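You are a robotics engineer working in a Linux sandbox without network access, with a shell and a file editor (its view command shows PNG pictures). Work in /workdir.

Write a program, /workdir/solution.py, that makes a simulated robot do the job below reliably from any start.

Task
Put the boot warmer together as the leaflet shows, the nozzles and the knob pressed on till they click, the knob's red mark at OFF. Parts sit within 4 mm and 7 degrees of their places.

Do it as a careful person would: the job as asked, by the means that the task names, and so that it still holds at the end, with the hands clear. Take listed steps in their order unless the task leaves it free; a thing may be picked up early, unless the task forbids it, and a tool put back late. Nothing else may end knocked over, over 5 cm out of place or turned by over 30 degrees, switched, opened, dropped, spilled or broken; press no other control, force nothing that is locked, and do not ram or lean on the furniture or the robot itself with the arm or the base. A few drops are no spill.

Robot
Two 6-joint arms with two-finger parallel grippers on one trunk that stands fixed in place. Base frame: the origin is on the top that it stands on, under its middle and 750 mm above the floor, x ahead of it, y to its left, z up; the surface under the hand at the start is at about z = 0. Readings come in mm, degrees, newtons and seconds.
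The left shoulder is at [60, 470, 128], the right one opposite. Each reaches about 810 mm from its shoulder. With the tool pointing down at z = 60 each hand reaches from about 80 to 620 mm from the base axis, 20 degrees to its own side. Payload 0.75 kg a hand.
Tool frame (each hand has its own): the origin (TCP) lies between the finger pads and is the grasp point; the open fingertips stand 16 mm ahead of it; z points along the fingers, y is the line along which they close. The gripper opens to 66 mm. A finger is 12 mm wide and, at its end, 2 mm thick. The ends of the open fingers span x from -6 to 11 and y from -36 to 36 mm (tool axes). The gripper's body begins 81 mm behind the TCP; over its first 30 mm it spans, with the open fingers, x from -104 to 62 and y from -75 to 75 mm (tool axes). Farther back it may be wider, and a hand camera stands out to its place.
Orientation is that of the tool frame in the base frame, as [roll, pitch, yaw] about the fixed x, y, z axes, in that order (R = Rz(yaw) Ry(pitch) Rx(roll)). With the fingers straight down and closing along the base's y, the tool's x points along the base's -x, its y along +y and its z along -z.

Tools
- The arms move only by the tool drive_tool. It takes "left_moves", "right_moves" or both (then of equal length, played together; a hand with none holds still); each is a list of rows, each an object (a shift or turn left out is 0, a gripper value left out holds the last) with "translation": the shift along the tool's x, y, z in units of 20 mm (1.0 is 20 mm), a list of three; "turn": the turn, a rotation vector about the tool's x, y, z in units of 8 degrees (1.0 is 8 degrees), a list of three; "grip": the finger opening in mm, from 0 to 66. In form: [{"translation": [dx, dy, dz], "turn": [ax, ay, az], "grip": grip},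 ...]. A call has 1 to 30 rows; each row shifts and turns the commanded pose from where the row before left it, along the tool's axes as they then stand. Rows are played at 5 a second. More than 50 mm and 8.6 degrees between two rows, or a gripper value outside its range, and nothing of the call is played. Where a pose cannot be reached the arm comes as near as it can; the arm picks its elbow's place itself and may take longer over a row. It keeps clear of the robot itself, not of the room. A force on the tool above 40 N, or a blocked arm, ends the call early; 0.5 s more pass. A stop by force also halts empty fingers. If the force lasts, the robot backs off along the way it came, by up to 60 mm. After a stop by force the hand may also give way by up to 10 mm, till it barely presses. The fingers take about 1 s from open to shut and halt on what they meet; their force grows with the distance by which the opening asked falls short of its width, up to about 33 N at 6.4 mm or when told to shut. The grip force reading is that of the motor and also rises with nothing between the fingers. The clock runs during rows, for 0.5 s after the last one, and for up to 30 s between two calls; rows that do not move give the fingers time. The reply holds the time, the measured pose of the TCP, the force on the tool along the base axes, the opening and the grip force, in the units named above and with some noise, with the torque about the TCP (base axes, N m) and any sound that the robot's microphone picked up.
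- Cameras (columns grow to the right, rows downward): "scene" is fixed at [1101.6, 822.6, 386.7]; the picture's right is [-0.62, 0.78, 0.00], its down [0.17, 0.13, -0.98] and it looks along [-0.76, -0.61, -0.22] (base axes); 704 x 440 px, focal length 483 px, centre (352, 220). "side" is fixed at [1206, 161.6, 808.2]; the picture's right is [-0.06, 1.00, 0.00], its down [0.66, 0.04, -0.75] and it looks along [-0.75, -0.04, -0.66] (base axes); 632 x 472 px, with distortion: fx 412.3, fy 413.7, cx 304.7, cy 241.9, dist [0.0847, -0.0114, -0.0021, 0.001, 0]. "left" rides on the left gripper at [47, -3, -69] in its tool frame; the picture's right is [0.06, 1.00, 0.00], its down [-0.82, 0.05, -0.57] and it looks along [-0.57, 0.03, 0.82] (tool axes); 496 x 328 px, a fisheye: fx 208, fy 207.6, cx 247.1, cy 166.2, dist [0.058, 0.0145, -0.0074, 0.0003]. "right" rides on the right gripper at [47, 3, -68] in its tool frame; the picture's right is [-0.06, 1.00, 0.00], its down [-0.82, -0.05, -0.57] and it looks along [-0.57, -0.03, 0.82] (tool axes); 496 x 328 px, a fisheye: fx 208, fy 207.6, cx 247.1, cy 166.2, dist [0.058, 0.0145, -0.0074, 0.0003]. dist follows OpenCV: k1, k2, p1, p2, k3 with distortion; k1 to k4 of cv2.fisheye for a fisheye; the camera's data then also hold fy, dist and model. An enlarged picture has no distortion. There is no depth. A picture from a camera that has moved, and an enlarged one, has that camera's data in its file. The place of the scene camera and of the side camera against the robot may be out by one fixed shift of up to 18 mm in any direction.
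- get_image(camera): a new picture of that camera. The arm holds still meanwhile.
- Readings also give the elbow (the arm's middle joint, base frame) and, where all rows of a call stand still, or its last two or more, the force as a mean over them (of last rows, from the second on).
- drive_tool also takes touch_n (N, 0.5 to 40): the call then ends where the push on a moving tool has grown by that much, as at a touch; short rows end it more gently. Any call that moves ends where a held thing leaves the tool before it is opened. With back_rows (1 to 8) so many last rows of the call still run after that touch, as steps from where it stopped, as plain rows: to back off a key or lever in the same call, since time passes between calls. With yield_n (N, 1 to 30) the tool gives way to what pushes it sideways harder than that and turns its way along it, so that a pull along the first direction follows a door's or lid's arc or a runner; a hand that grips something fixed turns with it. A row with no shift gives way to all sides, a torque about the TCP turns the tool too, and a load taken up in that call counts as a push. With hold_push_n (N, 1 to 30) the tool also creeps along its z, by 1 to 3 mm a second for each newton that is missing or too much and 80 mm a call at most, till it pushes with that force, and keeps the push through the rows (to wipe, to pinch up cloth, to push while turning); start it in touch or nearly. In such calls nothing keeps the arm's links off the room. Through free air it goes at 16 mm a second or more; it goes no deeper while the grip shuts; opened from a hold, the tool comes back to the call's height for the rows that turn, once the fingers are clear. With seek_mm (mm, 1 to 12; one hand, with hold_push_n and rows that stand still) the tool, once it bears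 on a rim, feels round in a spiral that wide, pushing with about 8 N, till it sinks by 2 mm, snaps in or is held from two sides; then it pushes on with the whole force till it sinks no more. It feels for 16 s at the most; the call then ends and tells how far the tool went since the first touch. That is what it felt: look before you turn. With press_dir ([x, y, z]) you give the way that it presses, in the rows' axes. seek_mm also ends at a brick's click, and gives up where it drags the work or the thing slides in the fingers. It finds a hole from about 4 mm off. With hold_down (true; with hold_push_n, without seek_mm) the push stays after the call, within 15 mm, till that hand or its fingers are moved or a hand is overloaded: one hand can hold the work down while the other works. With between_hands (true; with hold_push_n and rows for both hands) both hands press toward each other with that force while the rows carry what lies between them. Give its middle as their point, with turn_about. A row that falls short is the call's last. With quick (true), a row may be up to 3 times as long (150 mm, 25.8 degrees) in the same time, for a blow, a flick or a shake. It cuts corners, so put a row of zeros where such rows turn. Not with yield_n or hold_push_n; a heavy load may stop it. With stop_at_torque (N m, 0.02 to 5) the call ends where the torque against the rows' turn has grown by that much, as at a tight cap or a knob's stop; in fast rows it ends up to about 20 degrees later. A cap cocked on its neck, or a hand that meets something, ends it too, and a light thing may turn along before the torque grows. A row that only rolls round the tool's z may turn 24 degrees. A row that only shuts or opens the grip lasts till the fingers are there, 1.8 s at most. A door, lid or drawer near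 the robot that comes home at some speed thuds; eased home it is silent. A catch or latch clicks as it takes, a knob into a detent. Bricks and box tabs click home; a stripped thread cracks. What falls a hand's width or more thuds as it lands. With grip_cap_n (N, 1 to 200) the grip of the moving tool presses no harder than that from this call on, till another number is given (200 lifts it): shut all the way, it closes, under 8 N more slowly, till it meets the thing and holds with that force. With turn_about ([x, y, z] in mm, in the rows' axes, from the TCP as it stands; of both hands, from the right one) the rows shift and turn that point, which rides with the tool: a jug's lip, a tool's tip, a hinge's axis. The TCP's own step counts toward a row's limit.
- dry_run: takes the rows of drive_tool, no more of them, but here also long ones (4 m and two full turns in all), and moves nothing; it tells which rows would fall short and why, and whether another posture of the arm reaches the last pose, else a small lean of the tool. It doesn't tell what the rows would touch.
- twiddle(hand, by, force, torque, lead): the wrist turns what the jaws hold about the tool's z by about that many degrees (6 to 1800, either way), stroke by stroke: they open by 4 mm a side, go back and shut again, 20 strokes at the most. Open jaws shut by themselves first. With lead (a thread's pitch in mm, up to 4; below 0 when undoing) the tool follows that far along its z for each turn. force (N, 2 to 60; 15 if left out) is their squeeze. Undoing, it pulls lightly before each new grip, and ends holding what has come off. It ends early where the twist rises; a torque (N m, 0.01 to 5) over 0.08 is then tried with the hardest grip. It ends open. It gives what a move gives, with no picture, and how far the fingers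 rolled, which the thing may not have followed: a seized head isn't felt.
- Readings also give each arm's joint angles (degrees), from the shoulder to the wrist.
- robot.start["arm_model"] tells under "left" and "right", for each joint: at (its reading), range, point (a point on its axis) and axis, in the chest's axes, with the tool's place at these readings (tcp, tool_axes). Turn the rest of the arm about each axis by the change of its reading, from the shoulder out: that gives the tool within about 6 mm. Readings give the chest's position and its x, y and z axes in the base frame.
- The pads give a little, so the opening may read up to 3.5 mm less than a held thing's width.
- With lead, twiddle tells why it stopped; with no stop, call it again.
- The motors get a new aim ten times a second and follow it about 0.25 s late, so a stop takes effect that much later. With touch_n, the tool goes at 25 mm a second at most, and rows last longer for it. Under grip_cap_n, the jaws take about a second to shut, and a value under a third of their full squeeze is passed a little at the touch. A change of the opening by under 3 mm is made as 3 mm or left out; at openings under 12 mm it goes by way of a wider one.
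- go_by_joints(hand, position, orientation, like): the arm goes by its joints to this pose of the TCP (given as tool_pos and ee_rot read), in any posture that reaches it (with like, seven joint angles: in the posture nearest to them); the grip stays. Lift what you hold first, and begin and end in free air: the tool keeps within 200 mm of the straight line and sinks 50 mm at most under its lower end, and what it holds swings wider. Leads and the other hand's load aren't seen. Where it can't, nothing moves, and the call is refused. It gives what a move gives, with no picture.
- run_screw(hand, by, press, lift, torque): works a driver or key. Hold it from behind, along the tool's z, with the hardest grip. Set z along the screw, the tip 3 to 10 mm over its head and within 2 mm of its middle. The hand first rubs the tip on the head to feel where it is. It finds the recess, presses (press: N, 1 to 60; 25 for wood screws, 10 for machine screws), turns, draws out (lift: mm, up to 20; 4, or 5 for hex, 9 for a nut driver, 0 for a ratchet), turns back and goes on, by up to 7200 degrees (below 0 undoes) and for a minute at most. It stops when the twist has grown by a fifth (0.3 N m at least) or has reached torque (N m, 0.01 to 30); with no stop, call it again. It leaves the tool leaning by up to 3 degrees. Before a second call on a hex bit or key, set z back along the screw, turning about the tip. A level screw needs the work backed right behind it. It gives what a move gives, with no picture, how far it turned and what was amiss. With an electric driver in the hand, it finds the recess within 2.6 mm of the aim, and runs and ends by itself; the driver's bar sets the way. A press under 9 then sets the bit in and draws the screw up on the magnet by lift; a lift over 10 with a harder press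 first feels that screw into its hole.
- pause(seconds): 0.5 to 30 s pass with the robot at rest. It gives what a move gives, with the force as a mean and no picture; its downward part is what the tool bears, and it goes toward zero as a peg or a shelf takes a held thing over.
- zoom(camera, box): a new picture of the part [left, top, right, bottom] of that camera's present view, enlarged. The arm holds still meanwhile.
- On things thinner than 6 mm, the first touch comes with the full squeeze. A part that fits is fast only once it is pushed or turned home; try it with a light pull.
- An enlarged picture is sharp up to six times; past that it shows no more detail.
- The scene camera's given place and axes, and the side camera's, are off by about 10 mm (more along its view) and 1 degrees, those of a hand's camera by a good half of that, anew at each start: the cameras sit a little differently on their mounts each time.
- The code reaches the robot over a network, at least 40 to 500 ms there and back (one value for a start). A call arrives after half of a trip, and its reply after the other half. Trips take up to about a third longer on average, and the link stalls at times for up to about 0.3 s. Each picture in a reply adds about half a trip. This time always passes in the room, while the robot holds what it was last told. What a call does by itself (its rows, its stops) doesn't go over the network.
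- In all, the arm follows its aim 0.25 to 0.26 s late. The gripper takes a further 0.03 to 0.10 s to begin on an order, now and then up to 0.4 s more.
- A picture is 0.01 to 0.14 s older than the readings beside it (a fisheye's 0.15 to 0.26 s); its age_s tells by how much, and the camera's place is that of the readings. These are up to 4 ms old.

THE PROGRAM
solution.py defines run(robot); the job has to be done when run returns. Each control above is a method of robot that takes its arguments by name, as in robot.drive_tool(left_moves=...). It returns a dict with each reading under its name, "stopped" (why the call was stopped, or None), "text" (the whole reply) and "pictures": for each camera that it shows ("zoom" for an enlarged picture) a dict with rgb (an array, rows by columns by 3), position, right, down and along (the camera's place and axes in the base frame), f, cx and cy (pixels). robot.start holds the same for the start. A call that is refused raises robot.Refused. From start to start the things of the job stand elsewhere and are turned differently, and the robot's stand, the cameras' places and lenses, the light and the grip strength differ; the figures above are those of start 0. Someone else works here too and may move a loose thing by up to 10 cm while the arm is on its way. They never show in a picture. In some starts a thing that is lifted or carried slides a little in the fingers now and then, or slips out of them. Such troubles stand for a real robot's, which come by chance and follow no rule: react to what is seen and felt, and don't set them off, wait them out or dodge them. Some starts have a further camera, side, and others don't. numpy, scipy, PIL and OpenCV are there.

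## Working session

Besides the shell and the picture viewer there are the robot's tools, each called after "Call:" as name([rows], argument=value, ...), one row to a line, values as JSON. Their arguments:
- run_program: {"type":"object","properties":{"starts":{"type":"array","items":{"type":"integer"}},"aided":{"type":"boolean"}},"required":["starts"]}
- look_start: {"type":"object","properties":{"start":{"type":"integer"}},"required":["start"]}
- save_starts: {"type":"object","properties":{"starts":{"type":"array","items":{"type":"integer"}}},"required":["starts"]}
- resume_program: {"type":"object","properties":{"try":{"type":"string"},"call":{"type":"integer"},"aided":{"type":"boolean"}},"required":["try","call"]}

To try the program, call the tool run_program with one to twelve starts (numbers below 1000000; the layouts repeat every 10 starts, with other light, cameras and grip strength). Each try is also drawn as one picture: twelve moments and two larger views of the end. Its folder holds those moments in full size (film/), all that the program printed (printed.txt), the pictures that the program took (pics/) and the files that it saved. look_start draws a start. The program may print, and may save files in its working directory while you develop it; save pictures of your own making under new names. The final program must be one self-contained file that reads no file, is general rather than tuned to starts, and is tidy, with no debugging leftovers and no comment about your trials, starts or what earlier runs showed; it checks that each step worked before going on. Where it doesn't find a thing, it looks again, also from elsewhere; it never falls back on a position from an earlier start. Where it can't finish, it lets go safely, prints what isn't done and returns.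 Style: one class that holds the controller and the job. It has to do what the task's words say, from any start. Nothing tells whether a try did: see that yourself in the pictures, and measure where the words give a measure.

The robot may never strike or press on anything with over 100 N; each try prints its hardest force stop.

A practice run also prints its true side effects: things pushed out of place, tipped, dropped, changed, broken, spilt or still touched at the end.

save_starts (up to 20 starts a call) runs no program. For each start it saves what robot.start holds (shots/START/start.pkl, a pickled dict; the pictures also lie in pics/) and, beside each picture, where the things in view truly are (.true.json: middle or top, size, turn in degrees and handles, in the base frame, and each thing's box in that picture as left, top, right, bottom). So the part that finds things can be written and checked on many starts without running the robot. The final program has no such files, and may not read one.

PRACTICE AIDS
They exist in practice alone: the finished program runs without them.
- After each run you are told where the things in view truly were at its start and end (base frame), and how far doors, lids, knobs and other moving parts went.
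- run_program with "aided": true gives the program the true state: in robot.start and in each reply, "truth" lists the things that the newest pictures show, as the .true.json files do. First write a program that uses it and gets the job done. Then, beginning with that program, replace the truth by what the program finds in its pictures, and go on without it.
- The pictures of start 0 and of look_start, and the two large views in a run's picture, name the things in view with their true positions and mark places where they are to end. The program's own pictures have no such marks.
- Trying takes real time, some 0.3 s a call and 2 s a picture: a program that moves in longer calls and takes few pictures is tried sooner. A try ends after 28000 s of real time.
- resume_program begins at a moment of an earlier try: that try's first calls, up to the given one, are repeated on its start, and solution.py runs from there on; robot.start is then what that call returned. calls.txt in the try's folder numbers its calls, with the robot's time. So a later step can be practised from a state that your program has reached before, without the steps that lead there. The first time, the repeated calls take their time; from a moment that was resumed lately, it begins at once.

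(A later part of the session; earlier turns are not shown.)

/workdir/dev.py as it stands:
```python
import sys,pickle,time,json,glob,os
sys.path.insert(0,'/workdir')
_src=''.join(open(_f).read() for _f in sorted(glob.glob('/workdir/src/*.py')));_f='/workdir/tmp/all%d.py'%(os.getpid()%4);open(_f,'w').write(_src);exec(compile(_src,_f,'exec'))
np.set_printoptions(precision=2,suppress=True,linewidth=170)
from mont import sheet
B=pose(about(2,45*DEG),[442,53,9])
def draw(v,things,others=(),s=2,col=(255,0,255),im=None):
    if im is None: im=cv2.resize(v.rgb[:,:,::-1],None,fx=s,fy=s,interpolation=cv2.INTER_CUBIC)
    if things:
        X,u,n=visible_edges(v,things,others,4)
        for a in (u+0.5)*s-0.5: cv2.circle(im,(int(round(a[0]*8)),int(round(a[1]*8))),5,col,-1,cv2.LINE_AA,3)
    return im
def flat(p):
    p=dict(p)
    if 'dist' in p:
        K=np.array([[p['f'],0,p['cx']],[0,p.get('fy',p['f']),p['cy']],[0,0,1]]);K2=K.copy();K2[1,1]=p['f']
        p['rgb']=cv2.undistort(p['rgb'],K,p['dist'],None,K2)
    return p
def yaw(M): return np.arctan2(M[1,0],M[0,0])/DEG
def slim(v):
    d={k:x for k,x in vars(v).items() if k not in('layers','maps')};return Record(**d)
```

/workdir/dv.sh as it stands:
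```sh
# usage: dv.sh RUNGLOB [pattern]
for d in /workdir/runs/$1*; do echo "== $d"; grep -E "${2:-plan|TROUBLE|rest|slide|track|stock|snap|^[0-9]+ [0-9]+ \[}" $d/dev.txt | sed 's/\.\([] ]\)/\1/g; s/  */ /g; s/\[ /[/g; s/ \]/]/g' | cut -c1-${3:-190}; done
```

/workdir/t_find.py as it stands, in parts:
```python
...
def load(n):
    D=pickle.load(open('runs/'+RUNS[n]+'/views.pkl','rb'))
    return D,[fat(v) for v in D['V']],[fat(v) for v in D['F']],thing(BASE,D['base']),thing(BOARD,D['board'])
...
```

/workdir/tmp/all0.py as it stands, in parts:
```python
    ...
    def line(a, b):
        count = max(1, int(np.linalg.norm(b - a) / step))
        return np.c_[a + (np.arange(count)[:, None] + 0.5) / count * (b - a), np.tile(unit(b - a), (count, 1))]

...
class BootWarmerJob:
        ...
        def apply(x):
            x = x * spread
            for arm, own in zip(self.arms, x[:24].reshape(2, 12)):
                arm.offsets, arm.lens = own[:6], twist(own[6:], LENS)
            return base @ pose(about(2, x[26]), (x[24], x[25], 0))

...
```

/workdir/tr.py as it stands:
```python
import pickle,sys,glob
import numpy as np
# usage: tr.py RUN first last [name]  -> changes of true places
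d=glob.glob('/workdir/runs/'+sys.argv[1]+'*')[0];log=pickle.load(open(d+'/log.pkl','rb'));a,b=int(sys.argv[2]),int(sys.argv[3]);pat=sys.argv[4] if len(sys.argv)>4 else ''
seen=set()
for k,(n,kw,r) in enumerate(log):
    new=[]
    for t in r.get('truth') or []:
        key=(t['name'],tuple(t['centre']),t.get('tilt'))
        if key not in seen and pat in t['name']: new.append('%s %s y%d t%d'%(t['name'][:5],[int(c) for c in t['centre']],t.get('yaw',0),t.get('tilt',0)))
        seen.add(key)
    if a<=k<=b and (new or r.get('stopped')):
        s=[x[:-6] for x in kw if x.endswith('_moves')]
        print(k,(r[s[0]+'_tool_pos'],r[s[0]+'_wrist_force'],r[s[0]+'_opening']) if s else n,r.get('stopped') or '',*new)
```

Call:
run_program(starts=[20,21,24,26,28,29], aided=true)

```text
start 20: the program ran to its end; ended at 1515 s after 516 calls; force stops 0; side effects: bd nozzle2 on the floor; picture: runs/023_start20/film.png
truly, at the start (base frame, mm): long air tube middle [170.0, -210.0, 83.0], turned -155.0 degrees; short air tube middle [291.0, -51.0, 62.0], turned 45.0 degrees; short air tube middle [546.0, 204.0, 62.0], turned 45.0 degrees; long air tube middle [568.0, 270.0, 92.0], turned -6.0 degrees; boot nozzle middle [318.0, -248.0, 25.0], turned 130.0 degrees; mitten nozzle middle [393.0, -178.0, 18.0], turned 8.0 degrees; mitten nozzle middle [620.0, 133.0, 28.0], turned 47.0 degrees; boot nozzle middle [655.0, 202.0, 43.0], turned 45.0 degrees; timer knob middle [358.0, 217.0, 10.0], turned 33.0 degrees; empty cider bottle middle [85.0, 792.0, 200.0], turned -45.0 degrees; empty drink can middle [148.0, 912.0, 111.0], turned -23.0 degrees; boot warmer base middle [442.0, 53.0, 46.0], turned 45.0 degrees; warmer parts board middle [421.0,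 74.0, 15.0], turned 45.0 degrees; yellow t-shirt middle [555.0, 599.0, 34.0], its own corners (two of the hem, then the upper outer ends) [[581.0, 663.0, 1.0], [578.0, 594.0, 1.0], [470.0, 528.0, 1.0], [510.0, 620.0, 1.0]], the middle of its top edge [529.0, 602.0, 64.0], 17% lying open; empty drink can middle [141.0, 1018.0, 111.0], turned -67.0 degrees; boot warmer leaflet middle [156.0, 241.0, 133.0], turned 42.0 degrees
truly, at the end (base frame, mm): long air tube middle [170.0, -210.0, 83.0], turned -155.0 degrees; short air tube middle [445.0, 95.0, 110.0], turned -19.0 degrees; short air tube middle [400.0, 50.0, 110.0], turned 11.0 degrees; long air tube middle [568.0, 270.0, 92.0], turned -6.0 degrees; boot nozzle middle [318.0, -248.0, 25.0], turned 130.0 degrees; mitten nozzle middle [313.0, -193.0, -731.0], turned -113.0 degrees; mitten nozzle middle [400.0, 50.0, 180.0], turned -155.0 degrees; boot nozzle middle [655.0, 203.0, 43.0], turned 45.0 degrees; timer knob middle [469.0, 26.0, 67.0], turned 47.0 degrees; yellow t-shirt middle [555.0, 599.0, 34.0], its own corners (two of the hem, then the upper outer ends) [[581.0, 663.0, 1.0], [578.0, 594.0, 1.0], [470.0, 528.0, 1.0], [510.0, 620.0, 1.0]], the middle of its top edge [529.0, 602.0, 64.0], 17% lying open; boot warmer leaflet middle [156.0, 240.0, 133.0], turned 42.0 degrees
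setback: stopped in row 12 (right hand): the held thing left the tool; the commanded pose is now the measured one
setback: no hand can take the mitten nozzle
setback: a mitten nozzle was not found
setback: a mitten nozzle was not found
setback: a mitten nozzle was not found
setback: a mitten nozzle was not found
setback: a mitten nozzle was not found
setback: a mitten nozzle was not found
not done: a mitten nozzle is not put on; a long tube is not put on; a long tube is not put on; a boot nozzle is not put on; a boot nozzle is not put on
cpu 243

start 21: the program ran to its end; ended at 1164 s after 538 calls; force stops 0; side effects: none; picture: runs/023_start21/film.png
truly, at the start (base frame, mm): long air tube middle [163.0, -242.0, 18.0], turned -40.0 degrees; short air tube middle [330.0, 175.0, 53.0], turned -139.0 degrees; short air tube middle [528.0, 231.0, 62.0], turned 97.0 degrees; long air tube middle [595.0, 253.0, 92.0], turned 45.0 degrees; boot nozzle middle [208.0, -277.0, 25.0], turned 51.0 degrees; mitten nozzle middle [233.0, -9.0, 28.0], turned -49.0 degrees; mitten nozzle middle [601.0, 148.0, 46.0], turned 45.0 degrees; boot nozzle middle [655.0, 202.0, 43.0], turned 45.0 degrees; timer knob middle [418.0, 253.0, 10.0], turned 67.0 degrees; empty cider bottle middle [85.0, 792.0, 200.0], turned -45.0 degrees; empty drink can middle [148.0, 912.0, 111.0], turned -23.0 degrees; boot warmer base middle [442.0, 53.0, 46.0], turned 45.0 degrees; warmer parts board middle [421.0, 74.0, 15.0], turned 45.0 degrees; empty drink can middle [141.0, 1018.0, 111.0], turned -67.0 degrees; yellow t-shirt middle [555.0, 599.0, 34.0], its own corners (two of the hem, then the upper outer ends) [[581.0, 663.0, 1.0], [578.0, 593.0, 1.0], [470.0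, 528.0, 1.0], [510.0, 619.0, 1.0]], the middle of its top edge [529.0, 601.0, 64.0], 17% lying open; boot warmer leaflet middle [191.0, 264.0, 133.0], turned 37.0 degrees
truly, at the end (base frame, mm): long air tube middle [354.0, 6.0, 140.0], turned 99.0 degrees; short air tube middle [444.0, 95.0, 110.0], turned -143.0 degrees; short air tube middle [399.0, 51.0, 110.0], turned 112.0 degrees; long air tube middle [490.0, 140.0, 140.0], turned -80.0 degrees; boot nozzle middle [355.0, 6.0, 236.0], turned 13.0 degrees; mitten nozzle middle [400.0, 51.0, 179.0], turned -175.0 degrees; mitten nozzle middle [444.0, 96.0, 180.0], turned -30.0 degrees; boot nozzle middle [490.0, 140.0, 236.0], turned 31.0 degrees; timer knob middle [469.0, 26.0, 67.0], turned 46.0 degrees; boot warmer leaflet middle [191.0, 264.0, 133.0], turned 37.0 degrees; yellow t-shirt middle [555.0, 599.0, 34.0], its own corners (two of the hem, then the upper outer ends) [[581.0, 663.0, 1.0], [578.0, 593.0, 1.0], [470.0, 528.0, 1.0], [510.0, 619.0, 1.0]], the middle of its top edge [529.0, 601.0, 64.0], 17% lying open
done: the boot warmer is put together
cpu 154

start 24: the program ran to its end; ended at 1114 s after 503 calls; force stops 0; side effects: none; picture: runs/023_start24/film.png
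truly, at the start (base frame, mm): long air tube middle [150.0, -169.0, 83.0], turned 164.0 degrees; short air tube middle [542.0, -11.0, 53.0], turned -128.0 degrees; short air tube middle [546.0, 204.0, 62.0], turned 45.0 degrees; long air tube middle [650.0, 84.0, 83.0], turned -105.0 degrees; boot nozzle middle [390.0, -230.0, 25.0], turned 151.0 degrees; mitten nozzle middle [272.0, -27.0, 28.0], turned 26.0 degrees; mitten nozzle middle [601.0, 148.0, 46.0], turned 45.0 degrees; boot nozzle middle [655.0, 202.0, 43.0], turned 45.0 degrees; timer knob middle [414.0, 271.0, 10.0], turned -94.0 degrees; boot warmer leaflet middle [184.0, 241.0, 133.0], turned 45.0 degrees; boot warmer base middle [442.0, 53.0, 46.0], turned 45.0 degrees; warmer parts board middle [421.0, 74.0, 15.0], turned 45.0 degrees
truly, at the end (base frame, mm): long air tube middle [354.0, 5.0, 140.0], turned 39.0 degrees; short air tube middle [445.0, 96.0, 110.0], turned -135.0 degrees; short air tube middle [400.0, 50.0, 110.0], turned 108.0 degrees; long air tube middle [490.0, 140.0, 140.0], turned 180.0 degrees; boot nozzle middle [354.0, 5.0, 236.0], turned 54.0 degrees; mitten nozzle middle [400.0, 50.0, 179.0], turned 180.0 degrees; mitten nozzle middle [445.0, 96.0, 179.0], turned 8.0 degrees; boot nozzle middle [490.0, 140.0, 236.0], turned 49.0 degrees; timer knob middle [469.0, 26.0, 67.0], turned 45.0 degrees; yellow t-shirt middle [555.0, 599.0, 34.0], its own corners (two of the hem, then the upper outer ends) [[581.0, 663.0, 1.0], [578.0, 593.0, 1.0], [470.0, 528.0, 1.0], [510.0, 619.0, 1.0]], the middle of its top edge [529.0, 601.0, 64.0], 17% lying open; boot warmer leaflet middle [184.0, 241.0, 133.0], turned 45.0 degrees
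done: the boot warmer is put together
cpu 128

start 26: the program ran to its end; ended at 1382 s after 420 calls; force stops 0; side effects: none; picture: runs/023_start26/film.png
truly, at the start (base frame, mm): long air tube middle [262.0, -271.0, 83.0], turned -26.0 degrees; short air tube middle [193.0, -2.0, 62.0], turned -162.0 degrees; short air tube middle [546.0, 204.0, 62.0], turned 45.0 degrees; long air tube middle [585.0, 154.0, 92.0], turned 58.0 degrees; boot nozzle middle [276.0, -180.0, 34.0], turned 108.0 degrees; mitten nozzle middle [411.0, -181.0, 19.0], turned -43.0 degrees; mitten nozzle middle [667.0, 112.0, 18.0], turned 58.0 degrees; boot nozzle middle [710.0, 148.0, 24.0], turned -17.0 degrees; timer knob middle [440.0, 209.0, 19.0], turned -104.0 degrees; boot warmer leaflet middle [219.0, 278.0, 133.0], turned 44.0 degrees; boot warmer base middle [442.0, 53.0, 46.0], turned 45.0 degrees; warmer parts board middle [421.0, 74.0, 15.0], turned 45.0 degrees
truly, at the end (base frame, mm): long air tube middle [262.0, -271.0, 83.0], turned -26.0 degrees; short air tube middle [445.0, 96.0, 110.0], turned 125.0 degrees; short air tube middle [364.0, 544.0, 18.0], turned -170.0 degrees; long air tube middle [585.0, 154.0, 92.0], turned 58.0 degrees; boot nozzle middle [313.0, -166.0, 34.0], turned 21.0 degrees; mitten nozzle middle [411.0, -181.0, 19.0], turned -43.0 degrees; mitten nozzle middle [667.0, 112.0, 18.0], turned 58.0 degrees; boot nozzle middle [710.0, 148.0, 24.0], turned -17.0 degrees; timer knob middle [469.0, 26.0, 67.0], turned 46.0 degrees; boot warmer leaflet middle [219.0, 278.0, 133.0], turned 44.0 degrees; yellow t-shirt middle [555.0, 599.0, 34.0], its own corners (two of the hem, then the upper outer ends)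 [[581.0, 663.0, 1.0], [578.0, 594.0, 1.0], [469.0, 527.0, 2.0], [510.0, 620.0, 1.0]], the middle of its top edge [529.0, 602.0, 63.0], 17% lying open
setback: stopped in row 30 (left hand): the held thing left the tool; the commanded pose is now the measured one
setback: a short tube was not found
setback: a short tube was not found
setback: a short tube was not found
setback: a short tube was not found
setback: a short tube was not found
setback: a short tube was not found
not done: a short tube is not put on; a mitten nozzle is not put on; a mitten nozzle is not put on; a long tube is not put on; a long tube is not put on; a boot nozzle is not put on; a boot nozzle is not put on
cpu 240

start 28: the program ran to its end; ended at 1114 s after 519 calls; force stops 0; side effects: none; picture: runs/023_start28/film.png
truly, at the start (base frame, mm): long air tube middle [221.0, -249.0, 83.0], turned -109.0 degrees; short air tube middle [276.0, 160.0, 18.0], turned -132.0 degrees; short air tube middle [546.0, 204.0, 62.0], turned 45.0 degrees; long air tube middle [595.0, 253.0, 92.0], turned 45.0 degrees; boot nozzle middle [160.0, -173.0, 24.0], turned -134.0 degrees; mitten nozzle middle [356.0, -132.0, 28.0], turned 25.0 degrees; mitten nozzle middle [601.0, 149.0, 46.0], turned 45.0 degrees; boot nozzle middle [655.0, 202.0, 43.0], turned 45.0 degrees; timer knob middle [383.0, 251.0, 10.0], turned -123.0 degrees; boot warmer leaflet middle [150.0, 260.0, 133.0], turned 35.0 degrees; boot warmer base middle [442.0, 53.0, 46.0], turned 45.0 degrees; warmer parts board middle [421.0, 74.0, 15.0], turned 45.0 degrees
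truly, at the end (base frame, mm): long air tube middle [354.0, 6.0, 140.0], turned 148.0 degrees; short air tube middle [399.0, 51.0, 110.0], turned 70.0 degrees; short air tube middle [444.0, 97.0, 110.0], turned -20.0 degrees; long air tube middle [489.0, 142.0, 140.0], turned -80.0 degrees; boot nozzle middle [354.0, 6.0, 236.0], turned -75.0 degrees; mitten nozzle middle [399.0, 51.0, 179.0], turned -134.0 degrees; mitten nozzle middle [444.0, 97.0, 179.0], turned -19.0 degrees; boot nozzle middle [489.0, 142.0, 236.0], turned 62.0 degrees; timer knob middle [468.0, 27.0, 67.0], turned 42.0 degrees; yellow t-shirt middle [555.0, 599.0, 34.0], its own corners (two of the hem, then the upper outer ends) [[581.0, 663.0, 1.0], [578.0, 594.0, 1.0], [470.0, 528.0, 1.0], [510.0, 620.0, 1.0]], the middle of its top edge [529.0, 602.0, 64.0], 17% lying open; boot warmer leaflet middle [152.0, 258.0, 133.0], turned 34.0 degrees
done: the boot warmer is put together
cpu 162

start 29: the program ran to its end; ended at 1241 s after 500 calls; force stops 0; side effects: none; picture: runs/023_start29/film.png
truly, at the start (base frame, mm): long air tube middle [265.0, -275.0, 83.0], turned -46.0 degrees; short air tube middle [308.0, 148.0, 53.0], turned -84.0 degrees; short air tube middle [561.0, 238.0, 62.0], turned -161.0 degrees; long air tube middle [677.0, 115.0, 83.0], turned -143.0 degrees; boot nozzle middle [236.0, -136.0, 34.0], turned 164.0 degrees; mitten nozzle middle [398.0, -138.0, 19.0], turned -13.0 degrees; mitten nozzle middle [601.0, 148.0, 46.0], turned 45.0 degrees; boot nozzle middle [655.0, 202.0, 43.0], turned 45.0 degrees; timer knob middle [426.0, 287.0, 10.0], turned 47.0 degrees; boot warmer leaflet middle [145.0, 257.0, 133.0], turned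 43.0 degrees; boot warmer base middle [442.0, 53.0, 46.0], turned 45.0 degrees; warmer parts board middle [421.0, 74.0, 15.0], turned 45.0 degrees
truly, at the end (base frame, mm): long air tube middle [354.0, 6.0, 140.0], turned -140.0 degrees; short air tube middle [446.0, 96.0, 110.0], turned -78.0 degrees; short air tube middle [400.0, 51.0, 110.0], turned -98.0 degrees; long air tube middle [490.0, 141.0, 140.0], turned 144.0 degrees; boot nozzle middle [129.0, -358.0, 24.0], turned 62.0 degrees; mitten nozzle middle [400.0, 51.0, 179.0], turned -76.0 degrees; mitten nozzle middle [446.0, 96.0, 179.0], turned 21.0 degrees; boot nozzle middle [491.0, 141.0, 236.0], turned 61.0 degrees; timer knob middle [469.0, 26.0, 67.0], turned 43.0 degrees; yellow t-shirt middle [555.0, 599.0, 34.0], its own corners (two of the hem, then the upper outer ends) [[581.0, 663.0, 1.0], [578.0, 593.0, 1.0], [470.0, 528.0, 1.0], [510.0, 619.0, 1.0]], the middle of its top edge [529.0, 601.0, 64.0], 17% lying open; boot warmer leaflet middle [136.0, 255.0, 133.0], turned 43.0 degrees
setback: the boot nozzle is no longer where it was
setback: no hand can take the boot nozzle
setback: no hand can take the boot nozzle
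setback: no hand can take the boot nozzle
setback: no hand can take the boot nozzle
setback: no hand can take the boot nozzle
setback: no hand can take the boot nozzle
not done: a boot nozzle is not put on
cpu 235
```

```bash
cd /workdir
sh dv.sh 023_start20 "plan|TROUBLE|rest|stock|hold|grip" 200 | sed -n '1,200p' | awk 'NR>18' | head -24; python3 tr.py 023_start20 240 400 mitten | tail -22
```

```text
204 458 TROUBLE stopped in row 12 (right hand): the held thing left the tool; the commanded pose is now the measured one
219 492 stock [('boot ', 1.51), ('mitte', 1.33), ('knob', 1.4), ('short', 1.3), ('short', 1.19), ('boot ', 1.44), ('mitte', 0.34), ('long ', 1.31), ('long ', 1.29)]
219 492 plan mitten nozzle m-8.7 at [619 134 28]L left PINCH tilt106 z30 b12 sk10 op63 q[-32 46 58 2 46 -75]
231 556 grip off [0.33 0.49 -0.58] [0.12 -0.11 0.13] F [1.5 -0.4 -0.2] op 39.2
233 559 hold score 0.82 n384 moved [-0.34 0.06 -0.46] [0.65 -0.3 -0.81] #40
233 559 rest (array([172.72, 35.98, 18.43]), array([0.75, 0.63, -0.18]))
236 572 hold score 0.78 n384 moved [-0.06 -0.2 0.73] [-0.12 0.04 -0.08] #41
243 583 rested score 0.77 n355
243 583 plan mitten nozzle m-2.6 at [174 35 19]L left seat tilt55 z18 b3 sk0 op61 q[-59 28 104 -57 58 -65]
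252 605 grip off [0.12 0.53 -0.33] [0.26 0.09 0.23] F [0.3 -0.5 0.3] op 39.2
254 608 hold score 0.80 n145 moved [0.43 -0.17 -0.07] [0.11 -0.14 0.4] #43
258 620 hold score 0.86 n92 moved [-0.27 -0.19 -0.26] [0.38 -0.32 -0.01] #44
267 630 hold score 0.84 n97 moved [-0.04 0 0.26] [-0.11 -0.04 -0] #49
288 659 plan mitten nozzle m-inf at [552 533 21]L
288 659 TROUBLE no hand can take the mitten nozzle
300 706 stock [('boot ', 1.66), ('mitte', 1.67), ('knob', 1.46), ('short', 1.04), ('short', 1.25), ('boot ', 1.46), ('long ', 1.31), ('long ', 1.28), ('mitte', 0.61)]
313 764 stock [('boot ', 1.67), ('mitte', 1.7), ('knob', 1.42), ('short', 1.12), ('short', 1.24), ('boot ', 1.46), ('long ', 1.3), ('long ', 1.2), ('mitte', 0.61)]
326 813 stock [('boot ', 1.65), ('mitte', 1.7), ('knob', 1.41), ('short', 1.13), ('short', 1.22), ('boot ', 1.4), ('long ', 1.33), ('long ', 1.14), ('mitte', 0.61)]
326 813 TROUBLE a mitten nozzle was not found
338 852 stock [('boot ', 1.66), ('mitte', 1.65), ('knob', 1.47), ('short', 1.01), ('short', 1.26), ('boot ', 1.5), ('long ', 1.3), ('long ', 1.28)]
349 892 stock [('boot ', 1.66), ('mitte', 1.66), ('knob', 1.5), ('short', 1.01), ('short', 1.3), ('boot ', 1.42), ('long ', 1.32), ('long ', 1.25)]
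365 955 stock [('boot ', 1.6), ('mitte', 1.66), ('knob', 1.5), ('short', 1.01), ('short', 1.3), ('boot ', 1.39), ('long ', 1.35), ('long ', 1.14)]
365 955 TROUBLE a mitten nozzle was not found
377 991 stock [('boot ', 1.67), ('mitte', 1.67), ('knob', 1.49), ('short', 1.03), ('short', 1.25), ('boot ', 1.46), ('long ', 1.32), ('long ', 1.28)]
255 ([372.5, 41.7, 264.9], [-1.2, 5.2, -3.0], 38.9)  mitte [382, 51, 276] y-153 t14
256 ([393.5, 38.3, 215.5], [0.6, -3.8, 0.5], 38.9)  mitte [401, 49, 227] y-154 t0
257 ([394.0, 38.0, 200.8], [0.2, 1.7, -0.7], 38.9)  mitte [401, 49, 212] y-155 t0
259 zoom  mitte [401, 49, 213] y-155 t0
261 ([391.3, 38.9, 190.3], [-0.7, 0.3, -1.0], 38.9)  mitte [399, 50, 202] y-155 t1
262 ([393.1, 38.5, 195.4], [-0.2, 0.7, -0.3], 38.9)  mitte [401, 50, 207] y-154 t0
263 ([392.2, 38.4, 194.7], [1.7, -1.8, -1.1], 38.9)  mitte [400, 50, 206] y-155 t0
264 ([391.7, 38.1, 192.6], [-0.1, 1.5, -2.2], 38.9)  mitte [399, 49, 204] y-155 t1
265 ([391.7, 38.9, 193.2], [0.1, 1.3, -0.4], 38.9)  mitte [399, 50, 205] y-154 t1
266 ([391.9, 38.6, 194.5], [0.4, -0.2, 0.0], 38.9)  mitte [399, 50, 206] y-155 t1
268 zoom  mitte [399, 50, 206] y-155 t0
270 ([391.5, 38.5, 191.4], [-0.5, 2.2, -1.0], 38.9)  mitte [399, 50, 203] y-155 t1
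271 ([391.7, 37.1, 192.7], [-0.1, 0.4, -1.3], 38.9)  mitte [399, 49, 205] y-155 t1
272 ([391.5, 37.2, 190.7], [0.5, -2.0, 0.8], 38.9)  mitte [399, 49, 203] y-155 t1
274 ([391.5, 39.5, 191.2], [-0.4, 0.3, -0.8], 38.9)  mitte [399, 51, 203] y-155 t0
275 ([392.2, 37.8, 194.3], [0.6, -0.8, -0.8], 38.9)  mitte [400, 49, 206] y-155 t1
276 ([392.1, 36.8, 178.4], [-0.2, 1.4, 1.5], 38.9)  mitte [400, 49, 190] y-155 t0
277 ([392.3, 37.6, 173.3], [0.2, 0.8, -1.4], 38.9)  mitte [400, 50, 185] y-155 t1
279 ([392.1, 37.4, 172.7], [-1.0, -0.4, 8.7], 38.9)  mitte [400, 49, 185] y-155 t1
283 ([391.9, 38.0, 171.9], [-0.4, 0.1, 11.2], 38.9)  mitte [400, 50, 184] y-155 t1
284 ([391.9, 38.2, 167.3], [-1.2, 2.6, 13.0], 38.9)  mitte [400, 50, 180] y-155 t1
285 ([392.3, 37.4, 167.5], [0.0, -1.7, 2.2], 38.9)  mitte [400, 49, 180] y-155 t1
```

```bash
cd /workdir && sh dv.sh 023_start26 "plan|TROUBLE|rest|stock|hold|grip" 200 | head -26| tail -14; python3 tr.py 023_start26 160 260 short | tail -12; sh dv.sh 023_start29 "plan|TROUBLE|rest|stock|pick" 200 | tail -26 | head -14;  python3 tr.py 023_start29 1 500 "boot nozzle" | head -20
```

```text
137 328 plan short tube m-1.0 at [192 -4 62] right seat tilt45 z58 b0 sk0 op52 q[58 24 101 56 54 -106]
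154 370 grip off [0.66 0.65 1.7] [0.13 0.11 0.07] F [0.8 1.2 -1] op 30.2
156 373 hold score 0.65 n154 moved [-0.49 -0.63 -0.46] [-0.57 -0.23 -0.01] #15
160 383 hold score 0.64 n149 moved [0.21 0.1 0.37] [0.57 -0.18 0] #16
169 394 hold score 0.66 n144 moved [-0.41 -0.08 -0.68] [-0.13 0.13 -0] #21
182 415 plan short tube m-1.5 at [546 202 62] left seat tilt45 z58 b0 sk0 op52 q[-17 29 91 -55 43 89]
192 444 grip off [0.86 -0.48 1.04] [0.17 -0.21 0.08] F [-0.6 0.6 -1.3] op 30.2
194 448 hold score 0.77 n136 moved [1.22 -0.33 1.01] [0.25 1.2 -0.06] #28
195 458 TROUBLE stopped in row 30 (left hand): the held thing left the tool; the commanded pose is now the measured one
207 482 stock [('mitte', 1.56), ('knob', 1.5), ('boot ', 0.65), ('short', 0.34), ('mitte', 1.48), ('long ', 1.42), ('short', 1.21), ('boot ', 1.21), ('long ', 1.3)]
216 527 stock [('mitte', 1.62), ('knob', 1.51), ('boot ', 0.5), ('short', 0.33), ('mitte', 1.49), ('long ', 1.4), ('short', 1.29), ('boot ', 1.27), ('long ', 1.29)]
231 596 stock [('mitte', 1.65), ('knob', 1.5), ('boot ', 0.4), ('short', 0.35), ('mitte', 1.49), ('long ', 1.4), ('short', 1.28), ('boot ', 1.28), ('long ', 1.29)]
231 596 TROUBLE a short tube was not found
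241 631 stock [('mitte', 1.62), ('knob', 1.5), ('mitte', 1.47), ('long ', 1.41), ('short', 1.25), ('boot ', 1.24), ('long ', 1.3), ('boot ', 1.37)]
173 ([445.5, 95.1, 144.3], [0.5, 0.9, -0.9], 30.1)  short [444, 95, 137] y123 t2
174 ([445.5, 96.0, 145.7], [-2.0, -2.7, -2.2], 30.1)  short [445, 96, 138] y123 t2
175 ([446.4, 96.5, 126.3], [0.8, 0.8, -1.2], 30.0)  short [445, 97, 119] y124 t2
176 ([446.3, 96.3, 117.5], [2.6, 1.5, -1.1], 30.0)  short [445, 97, 110] y124 t2
178 ([446.3, 96.1, 117.1], [1.4, 1.8, 5.2], 30.0)  short [445, 96, 110] y124 t1
179 ([446.6, 96.5, 117.8], [1.4, 2.4, 0.2], 30.0)  short [445, 97, 110] y124 t1
180 ([447.0, 97.4, 118.7], [0.9, 0.0, -0.5], 52.0)  short [445, 96, 110] y125 t0
190 ([549.3, 204.8, 69.3], [-1.1, 0.4, 0.2], 31.1)  short [547, 204, 62] y45 t1
193 ([550.2, 203.4, 107.9], [1.2, -1.1, -0.2], 30.2)  short [548, 203, 100] y45 t1
195 ([563.9, 241.2, 368.9], [0.4, 0.1, -1.2], 1.2) stopped in row 30 (left hand): the held thing left the tool; the commanded pose is now the measured one short [427, 492, 50] y-138 t56
196 ([563.8, 241.1, 369.0], [0.7, -1.1, 1.6], 0.0)  short [414, 551, 18] y4 t88
197 ([373.9, 470.6, 402.2], [0.2, -0.6, -0.3], 0.0)  short [364, 544, 18] y-170 t88
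309 654 plan long tube m-4.8 at [682 114 83] left seat tilt45 z75 b6 sk0 op52 q[-30 53 45 -0 37 0]
324 709 plan long tube m-1.8 at [682 114 83] left seat tilt45 z75 b6 sk0 op52 q[-30 53 45 -0 37 0]
328 728 pick score 0.78 n133 moved [-1.21 2.42 0.44] [-0.25 -0.17 -0] #78
365 790 plan boot nozzle m-1.0 at [659 202 43] left seat tilt45 z42 b0 sk0 op66 q[-17 44 67 -41 36 59]
368 801 pick score 0.79 n191 moved [-1.95 2.32 0.36] [0.4 0.38 0] #91
415 875 plan boot nozzle m-2.3 at [239 -137 34]L right seat tilt45 z42 b6 sk0 op66 q[36 24 112 53 71 9]
418 887 pick score 0.14 n179 moved [0.6 13.93 6.74] [2.62 10.43 -9.66] #104
418 887 TROUBLE the boot nozzle is no longer where it was
428 911 stock [('boot ', 1.59), ('mitte', 1.67), ('knob', 1.4), ('mitte', 1.61), ('boot ', 0.11), ('short', 0.94), ('short', 0.91), ('long ', 1.22), ('long ', 1.25)]
428 911 plan boot nozzle m-inf at [131 -360 24]L
428 911 TROUBLE no hand can take the boot nozzle
439 960 stock [('boot ', 1.59), ('mitte', 1.68), ('knob', 1.42), ('mitte', 1.61), ('short', 0.93), ('short', 0.9), ('long ', 1.26), ('long ', 1.25), ('boot ', 1.35)]
439 960 plan boot nozzle m-inf at [132 -360 24]L
439 960 TROUBLE no hand can take the boot nozzle
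90 ([465.6, 30.9, 80.7], [-0.7, -0.1, -2.0], 30.0)  boot  [233, -147, 34] y-105 t90
91 ([465.8, 30.7, 81.8], [2.3, -2.1, 0.5], 30.0)  boot  [130, -357, 25] y64 t90
92 ([466.1, 30.6, 80.6], [3.2, -2.4, 5.3], 30.0)  boot  [129, -358, 24] y62 t90
379 ([654.8, 201.0, 52.2], [2.4, -1.0, 0.3], 48.8)  boot  [656, 203, 43] y46 t0
382 ([655.6, 202.3, 93.5], [1.3, -0.5, -0.8], 48.0)  boot  [657, 204, 84] y46 t1
384 ([492.3, 138.7, 295.9], [5.0, -3.1, 1.3], 48.0)  boot  [492, 138, 285] y61 t0
385 ([492.2, 139.0, 295.7], [-1.0, 0.1, -2.8], 48.0)  boot  [492, 139, 285] y61 t0
386 ([493.0, 140.2, 277.7], [0.0, 0.6, -0.8], 48.0)  boot  [493, 140, 267] y61 t0
390 ([491.5, 142.9, 271.2], [-1.8, 0.5, -1.2], 48.0)  boot  [492, 143, 261] y61 t1
391 ([491.2, 141.4, 272.7], [-0.5, -0.1, -1.0], 48.0)  boot  [491, 141, 262] y61 t1
392 zoom  boot  [491, 142, 262] y61 t1
393 zoom  boot  [492, 142, 262] y61 t1
395 ([490.8, 141.4, 268.7], [-2.0, 0.2, -2.2], 48.0)  boot  [491, 141, 258] y61 t1
396 ([491.3, 140.3, 270.3], [-0.4, 0.6, -1.7], 48.0)  boot  [491, 140, 260] y61 t1
397 ([490.6, 141.0, 270.0], [-2.4, 0.8, -1.6], 48.0)  boot  [491, 141, 259] y61 t1
398 ([490.8, 141.0, 270.2], [-0.7, 1.3, -1.6], 48.0)  boot  [491, 141, 260] y61 t1
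399 ([491.5, 139.9, 271.2], [-0.7, -0.5, -1.5], 48.0)  boot  [492, 140, 261] y61 t0
400 ([491.9, 140.3, 270.2], [1.0, -0.7, 0.7], 48.0)  boot  [492, 140, 260] y61 t0
401 ([492.6, 139.5, 254.7], [-0.1, -0.6, 4.0], 48.0)  boot  [493, 139, 244] y61 t1
402 ([493.4, 138.6, 252.5], [0.2, -0.5, 5.0], 48.0)  boot  [494, 139, 242] y61 t1
```

```bash
cd /workdir && python3 - <<'EOF'
import pickle,numpy as np
for run,a,b,side,nm in (('023_start20',198,208,'right','mitten'),('023_start26',191,198,'left','short')):
    log=pickle.load(open('runs/%s/log.pkl'%run,'rb'));print(run)
    for k in range(a,b):
        n,kw,r=log[k]
        print(k,n,r.get('t'),{a:(len(b) if isinstance(b,list) and a.endswith('moves') else b) for a,b in kw.items()},r.get(side+'_tool_pos'),r.get(side+'_ee_rot'),r.get(side+'_opening'),[([int(c) for c in t['centre']],t.get('tilt')) for t in r.get('truth') or [] if nm in t['name']], [l for l in r['text'].split('\n') if 'heard' in l])
EOF
python3 tr.py 022_start16 1 262 "boot nozzle"; python3 tr.py 023_start26 1 262 "boot nozzle"; python3 tr.py 023_start20 205 520 "mitten" | grep -v "mitte \[\(39\|40\|17\|6\)" | head; grep -n "^1[0-9][0-9] .*\(push\|entry\)" runs/023_start26/dev.txt | head -3 | cut -c1-100
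```

```text
023_start20
198 drive_tool 445.0 {'right_moves': 8} [400.3, -181.1, 51.3] [178.6, -48.7, 133.1] 60.8 [([393, -178, 18], 100), ([619, 134, 28], 101)] []
199 drive_tool 447.4 {'right_moves': 9} [388.2, -168.8, 34.3] [179.0, -48.5, 132.9] 60.8 [([393, -178, 18], 100), ([619, 134, 28], 101)] []
200 drive_tool 448.7 {'right_moves': 4} [388.5, -168.4, 32.9] [178.9, -48.1, 133.0] 60.8 [([393, -178, 18], 100), ([619, 134, 28], 101)] []
201 drive_tool 451.9 {'right_moves': 5, 'grip_cap_n': 6} [388.7, -168.2, 33.3] [178.8, -48.1, 133.0] 39.2 [([393, -178, 18], 100), ([619, 134, 28], 101)] []
202 drive_tool 453.5 {'right_moves': 5, 'grip_cap_n': 6} [388.7, -168.1, 33.4] [178.8, -48.1, 133.1] 39.2 [([393, -178, 18], 100), ([619, 134, 28], 101)] []
203 drive_tool 454.9 {'right_moves': 4, 'grip_cap_n': 200} [388.6, -168.1, 33.7] [178.6, -48.1, 133.2] 38.5 [([393, -178, 18], 100), ([619, 134, 28], 101)] []
204 drive_tool 458.1 {'right_moves': 12} [387.8, -169.5, 73.2] [178.4, -47.7, 133.9] 15.1 [([416, -154, 19], 101), ([619, 134, 28], 101)] []
205 drive_tool 458.9 {'right_moves': 1} [387.8, -169.5, 73.2] [178.4, -47.7, 133.9] 0.0 [([510, -184, -85], 121), ([619, 134, 28], 101)] []
206 drive_tool 460.5 {'right_moves': 1} [387.8, -169.5, 73.2] [178.4, -47.7, 133.9] 50.4 [([313, -193, -731], 101), ([619, 134, 28], 101)] ['heard: thud, thud']
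207 drive_tool 463.3 {'right_moves': 11} [414.3, -198.5, 118.8] [176.3, -47.2, 135.9] 50.4 [([313, -193, -731], 101), ([619, 134, 28], 101)] []
023_start26
191 drive_tool 442.9 {'left_moves': 5, 'grip_cap_n': 6} [549.3, 204.7, 69.5] [-177.6, 46.0, 114.9] 31.1 [([445, 96, 110], 0), ([547, 204, 62], 1)] []
192 drive_tool 444.4 {'left_moves': 4, 'grip_cap_n': 200} [549.5, 204.8, 69.6] [-177.6, 46.0, 115.0] 30.2 [([445, 96, 110], 0), ([547, 204, 62], 1)] []
193 drive_tool 447.6 {'left_moves': 12} [550.2, 203.4, 107.9] [-177.6, 46.2, 115.1] 30.2 [([445, 96, 110], 0), ([548, 203, 100], 1)] []
194 zoom None {'camera': 'left', 'box': [77, 0, 387, 295]} None None None [([445, 96, 110], 0), ([548, 203, 100], 1)] []
195 drive_tool 457.7 {'left_moves': 30} [563.9, 241.2, 368.9] [166.3, 62.4, 164.0] 1.2 [([445, 96, 110], 0), ([427, 492, 50], 56)] ['heard: thud']
196 drive_tool 458.6 {'left_moves': 1} [563.8, 241.1, 369.0] [166.3, 62.4, 164.0] 0.0 [([445, 96, 110], 0), ([414, 551, 18], 88)] []
197 drive_tool 463.9 {'left_moves': 23} [373.9, 470.6, 402.2] [-176.2, 33.7, -175.9] 0.0 [([445, 96, 110], 0), ([364, 544, 18], 88)] []
120 ([464.5, 28.0, 81.4], [-2.2, 1.7, -1.3], 31.0)  boot  [303, -170, 34] y21 t90
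121 ([464.8, 27.4, 80.5], [0.3, -0.7, 4.8], 31.0)  boot  [313, -166, 34] y21 t90
70 ([439.0, 208.3, 33.1], [0.6, -1.2, 0.7], 31.0)  boot  [303, -170, 34] y21 t90
71 ([439.0, 208.4, 33.1], [1.5, -2.1, -0.4], 31.0)  boot  [313, -166, 34] y21 t90
195 ([563.9, 241.2, 368.9], [0.4, 0.1, -1.2], 1.2) stopped in row 30 (left hand): the held thing left the tool; the commanded pose is now the measured one
205 ([387.8, -169.5, 73.2], [-1.1, 0.1, -0.1], 0.0)  mitte [510, -184, -85] y-51 t121
206 ([387.8, -169.5, 73.2], [-1.1, 0.2, -0.5], 50.4)  mitte [313, -193, -731] y-113 t101
234 ([175.0, 23.8, 152.2], [2.5, -4.4, 1.0], 39.2)  mitte [182, 36, 140] y-17 t101
255 ([372.5, 41.7, 264.9], [-1.2, 5.2, -3.0], 38.9)  mitte [382, 51, 276] y-153 t14
27:123 309 entry off [-0.12 -0.76  1.32] [-0.14 -0.08  0.21] F [ 2.9 -3.   6.1] op 31.0 
28:125 312 push 3 off [-0.46 -0.33  2.5 ] [-0.12 -0.17 -0.08] F [ 2.4 -1.6  2.3] op 31.0 
29:126 313 push 7 off [-0.07 -0.44  1.2 ] [-0.21 -0.26 -0.06] F [ 3.4 -4.2 12.6] op 31.0 
```

View /workdir/runs/023_start29/film.png

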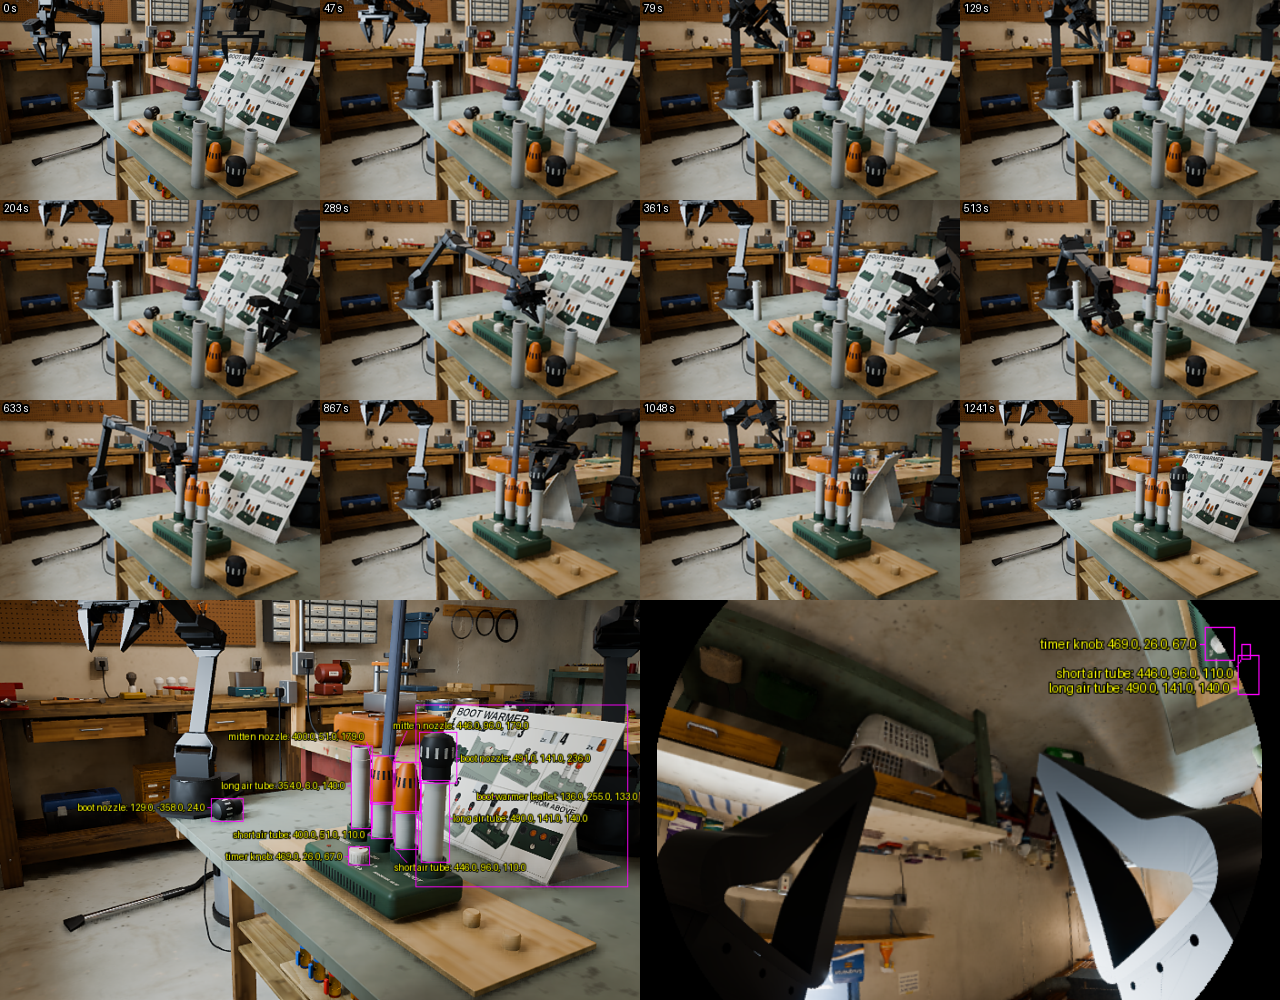

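```bash
cd /workdir && python3 - <<'EOF'
import pickle,glob,numpy as np
# things that moved while far from both tools
for d in sorted(glob.glob('runs/0*')):
    if d[5:8]<'012': continue
    try: log=pickle.load(open(d+'/log.pkl','rb'))
    except Exception: continue
    if not log[0][2].get('truth'): continue
    seen=[];tools=None;out=[];T=0
    for k,(n,kw,r) in enumerate(log):
        if r.get('left_tool_pos'): tools=np.array([r['left_tool_pos'],r['right_tool_pos']]);T=r['t']
        for t in r.get('truth') or []:
            if not any(w in t['name'] for w in('tube','nozzle','knob','leaflet','base','board')): continue
            c=np.array(t['centre'])
            old=[s for s in seen if s[0]==t['name']]
            if not any(np.linalg.norm(c-s[1])<4 for s in old):
                if k>0 and np.linalg.norm(tools-c,axis=1).min()>150 and old: out.append('%d t%.0f %s %s y%d t%d'%(k,T,t['name'][:6],c.astype(int),t.get('yaw',0),t.get('tilt',0)))
                seen.append((t['name'],c))
    print(d[5:],len(log),out[:5])
EOF
python3 - <<'EOF'
import pickle
log=pickle.load(open('/workdir/runs/023_start26/log.pkl','rb'))
for k in range(64,74):
    n,kw,r=log[k];print(k,n,r.get('t'),list(kw)[:2],r.get('left_tool_pos'),r.get('left_opening'),[(t['centre'],t['yaw']) for t in r.get('truth') or [] if 'boot noz' in t['name'] and t['centre'][1]<0 or 'knob' in t['name'] or 'board' in t['name']],list(r.get('pictures',{})))
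print([t for t in log[0][2]['truth'] if 'boot noz' in t['name']])
print([t for t in log[75][2]['truth'] if 'boot noz' in t['name']])
EOF
```

```text
012_start12 100 []
012_start6 89 []
012_start7 92 []
017_start12 462 []
021_start3 476 []
021_start6 589 ['109 t290 boot n [ 312 -166   34] y21 t90']
021_start7 519 ['265 t682 boot n [725 252  25] y50 t82', '266 t684 boot n [1005  474 -382] y-121 t92', '267 t687 boot n [ 649  994 -725] y-37 t90', '268 t687 boot n [ 615 1020 -725] y143 t90', '269 t696 boot n [ 533 1083 -725] y-37 t90']
022_start16 831 ['120 t298 boot n [ 303 -170   34] y21 t90', '121 t300 boot n [ 313 -166   34] y21 t90']
022_start5 562 []
022_start7 579 []
023_start20 517 ['205 t459 mitten [ 510 -184  -85] y-51 t121', '206 t460 mitten [ 313 -193 -731] y-113 t101']
023_start21 539 []
023_start24 504 []
023_start26 421 ['70 t208 boot n [ 303 -170   34] y21 t90', '71 t210 boot n [ 313 -166   34] y21 t90', '195 t458 short  [427 492  50] y-138 t56', '196 t459 short  [414 551  18] y4 t88', '197 t464 short  [364 544  18] y-170 t88']
023_start28 520 []
023_start29 501 ['90 t232 boot n [ 233 -147   34] y-105 t90', '91 t234 boot n [ 130 -357   25] y64 t90']
64 zoom None ['camera', 'box'] None None [([276.0, -180.0, 34.0], 108.0), ([440.0, 209.0, 19.0], -104.0), ([421.0, 74.0, 15.0], 45.0)] []
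65 drive_tool 197.7 ['left_moves'] [436.1, 208.4, 58.6] 54.0 [([276.0, -180.0, 34.0], 108.0), ([440.0, 209.0, 19.0], -104.0), ([421.0, 74.0, 15.0], 45.0), ([332.0, 163.0, -346.0], 45.0)] []
66 drive_tool 199.2 ['left_moves'] [437.5, 209.5, 59.1] 54.0 [([276.0, -180.0, 34.0], 108.0), ([440.0, 209.0, 19.0], -104.0), ([421.0, 74.0, 15.0], 45.0), ([332.0, 163.0, -346.0], 45.0)] []
67 drive_tool 201.7 ['left_moves'] [440.5, 208.9, 34.1] 54.0 [([276.0, -180.0, 34.0], 108.0), ([440.0, 209.0, 19.0], -104.0), ([421.0, 74.0, 15.0], 45.0), ([332.0, 163.0, -346.0], 45.0)] []
68 drive_tool 203.2 ['left_moves'] [440.8, 208.8, 34.4] 54.0 [([276.0, -180.0, 34.0], 108.0), ([440.0, 209.0, 19.0], -104.0), ([421.0, 74.0, 15.0], 45.0), ([332.0, 163.0, -346.0], 45.0)] []
69 drive_tool 204.7 ['left_moves'] [439.2, 208.5, 33.0] 54.0 [([276.0, -180.0, 34.0], 108.0), ([440.0, 209.0, 19.0], -104.0), ([421.0, 74.0, 15.0], 45.0), ([332.0, 163.0, -346.0], 45.0)] []
70 drive_tool 208.0 ['left_moves', 'grip_cap_n'] [439.0, 208.3, 33.1] 31.0 [([303.0, -170.0, 34.0], 21.0), ([440.0, 210.0, 19.0], -104.0), ([421.0, 74.0, 15.0], 45.0), ([332.0, 163.0, -346.0], 45.0)] []
71 drive_tool 209.7 ['left_moves', 'grip_cap_n'] [439.0, 208.4, 33.1] 31.0 [([313.0, -166.0, 34.0], 21.0), ([440.0, 210.0, 19.0], -104.0), ([421.0, 74.0, 15.0], 45.0), ([332.0, 163.0, -346.0], 45.0)] []
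72 drive_tool 211.2 ['left_moves', 'grip_cap_n'] [439.1, 208.7, 33.2] 30.2 [([313.0, -166.0, 34.0], 21.0), ([440.0, 210.0, 19.0], -104.0), ([421.0, 74.0, 15.0], 45.0), ([332.0, 163.0, -346.0], 45.0)] []
73 drive_tool 214.3 ['left_moves'] [438.9, 211.0, 70.3] 30.2 [([313.0, -166.0, 34.0], 21.0), ([440.0, 212.0, 56.0], -105.0), ([421.0, 74.0, 15.0], 45.0), ([332.0, 163.0, -346.0], 45.0)] []
[{'name': 'boot nozzle', 'centre': [276.0, -180.0, 34.0], 'size': [50.0, 50.0, 67.0], 'yaw': 108.0, 'tilt': 90, 'foot_top_z': [9.0, 59.0]}, {'name': 'boot nozzle', 'centre': [710.0, 148.0, 24.0], 'size': [50.0, 50.0, 67.0], 'yaw': -17.0, 'tilt': 90, 'foot_top_z': [-6.0, 55.0]}]
[{'name': 'boot nozzle', 'centre': [313.0, -166.0, 34.0], 'size': [50.0, 50.0, 67.0], 'yaw': 21.0, 'tilt': 90, 'foot_top_z': [8.0, 60.0]}, {'name': 'boot nozzle', 'centre': [710.0, 148.0, 24.0], 'size': [50.0, 50.0, 67.0], 'yaw': -17.0, 'tilt': 90, 'foot_top_z': [-6.0, 55.0]}]
```

```bash
cd /workdir && cat t_plan.py | head -40; python3 - <<'EOF'
import pickle,glob,numpy as np,cv2
from scipy.spatial.transform import Rotation as R
im=np.full((900,1500,3),255,np.uint8)
def B(p): d=np.array(p)[...,:2]-(442,53);return np.stack([(d[...,0]+d[...,1])*.7071,(d[...,1]-d[...,0])*.7071],-1)
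def px(b): return tuple((np.array([750+b[0],700-b[1]])).astype(int))
for r in(((-690,-150),(690,410)),((-300,-80),(300,140)),((-130,-70),(130,70))): cv2.rectangle(im,px(r[0]),px(r[1]),(0,0,0),1)
H=[]
for d in sorted(glob.glob('runs/02[23]*')):
    log=pickle.load(open(d+'/log.pkl','rb'));last=None
    for n,kw,r in log:
        if n=='drive_tool' and last:
            s=[x[:-6] for x in kw if x.endswith('_moves')][0]
            if last[s+'_grasp_force']>20 and last[s+'_opening']>20 and len(kw[s+'_moves'])>=10:
                p=np.array(last[s+'_tool_pos']);Q=R.from_euler('xyz',last[s+'_ee_rot'],degrees=True)
                for row in kw[s+'_moves']:
                    p2=p+Q.apply(np.array(row['translation'])*20);Q=Q*R.from_rotvec(np.array(row['turn'])*8,degrees=True)
                    c=cv2.applyColorMap(np.uint8([[np.clip(p[2]/400*255,0,255)]]),cv2.COLORMAP_JET)[0,0].tolist()
                    cv2.line(im,px(B(p)),px(B(p2)),c,2);H.append((np.linalg.norm(p2-p),p[2]));p=p2
        if r.get('left_tool_pos'): last=r
H=np.array(H);print('path',H[:,0].sum(),'mean z',H[:,0]@H[:,1]/H[:,0].sum(),len(H))
cv2.imwrite('tmp/a.jpg',im)
EOF
```

```text
from dev import *
MODELS={m.name:m for m in KIT}
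class Rb:
    start=pickle.load(open('shots/3/start.pkl','rb'))
def job(n):
    P,leaf=pickle.load(open(f'tmp/parts{n}.pkl','rb'));j=BootWarmerJob(Rb())
    j.base,j.board,j.leaflet=thing(BASE,B),thing(BOARD,B@BOARD_FROM_BASE),thing(LEAFLET,leaf);j.surveyed=True
    j.parts=[thing(MODELS[m],p) for m,p in P]
    for a in j.arms: a.read=PARKED.copy();a.aim=PARKED.copy();a.opening=66
    return j
def describe(w):
    h=w.hold;t=w.part.pose@h
    return f"{w.arm.side[0]} m{w.merit:.1f} tilt{np.arccos(-h[2,2])/DEG:.0f} {'flip' if h[2,0]>0 else ''} z{h[2,3]:.0f} part{middle_of(w.part).round()} {'lying' if w.part.pose[2,2]<.5 else ''} skew{np.arcsin(abs(h[2,1]))/DEG:.0f} seat{seat_pose(w.seat)[:2,3].round() if w.seat else ''} q{(posture(w.arm.shoulder,t)/DEG).round()[1:]}"
if __name__=='__main__':
  for n in map(int,sys.argv[1:]):
    j=job(n);print('==',n)
    for m in KIT:
        t=time.time();w=j.plan(m)
        if np.isfinite(w.merit): print(m.name[:5],describe(w),f'{time.time()-t:.0f}s');p,s=w.part,w.seat
        else: p=[p for p in j.parts if p.model is m and not p.seat][0];s=j.free_seats(m)[0];print(m.name[:5],'NO WAY',middle_of(p).round(),p.pose[:3,2])
        if w.merit<-5:
            t=time.time();w=j.best_pinch(p);print('   NO pinch:',describe(w) if np.isfinite(w.merit) else 'none',f'{time.time()-t:.0f}s')
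        p.seat=s;p.pose=seat_pose(s)
path 50230.787123646136 mean z 188.56862741123763 5162
```

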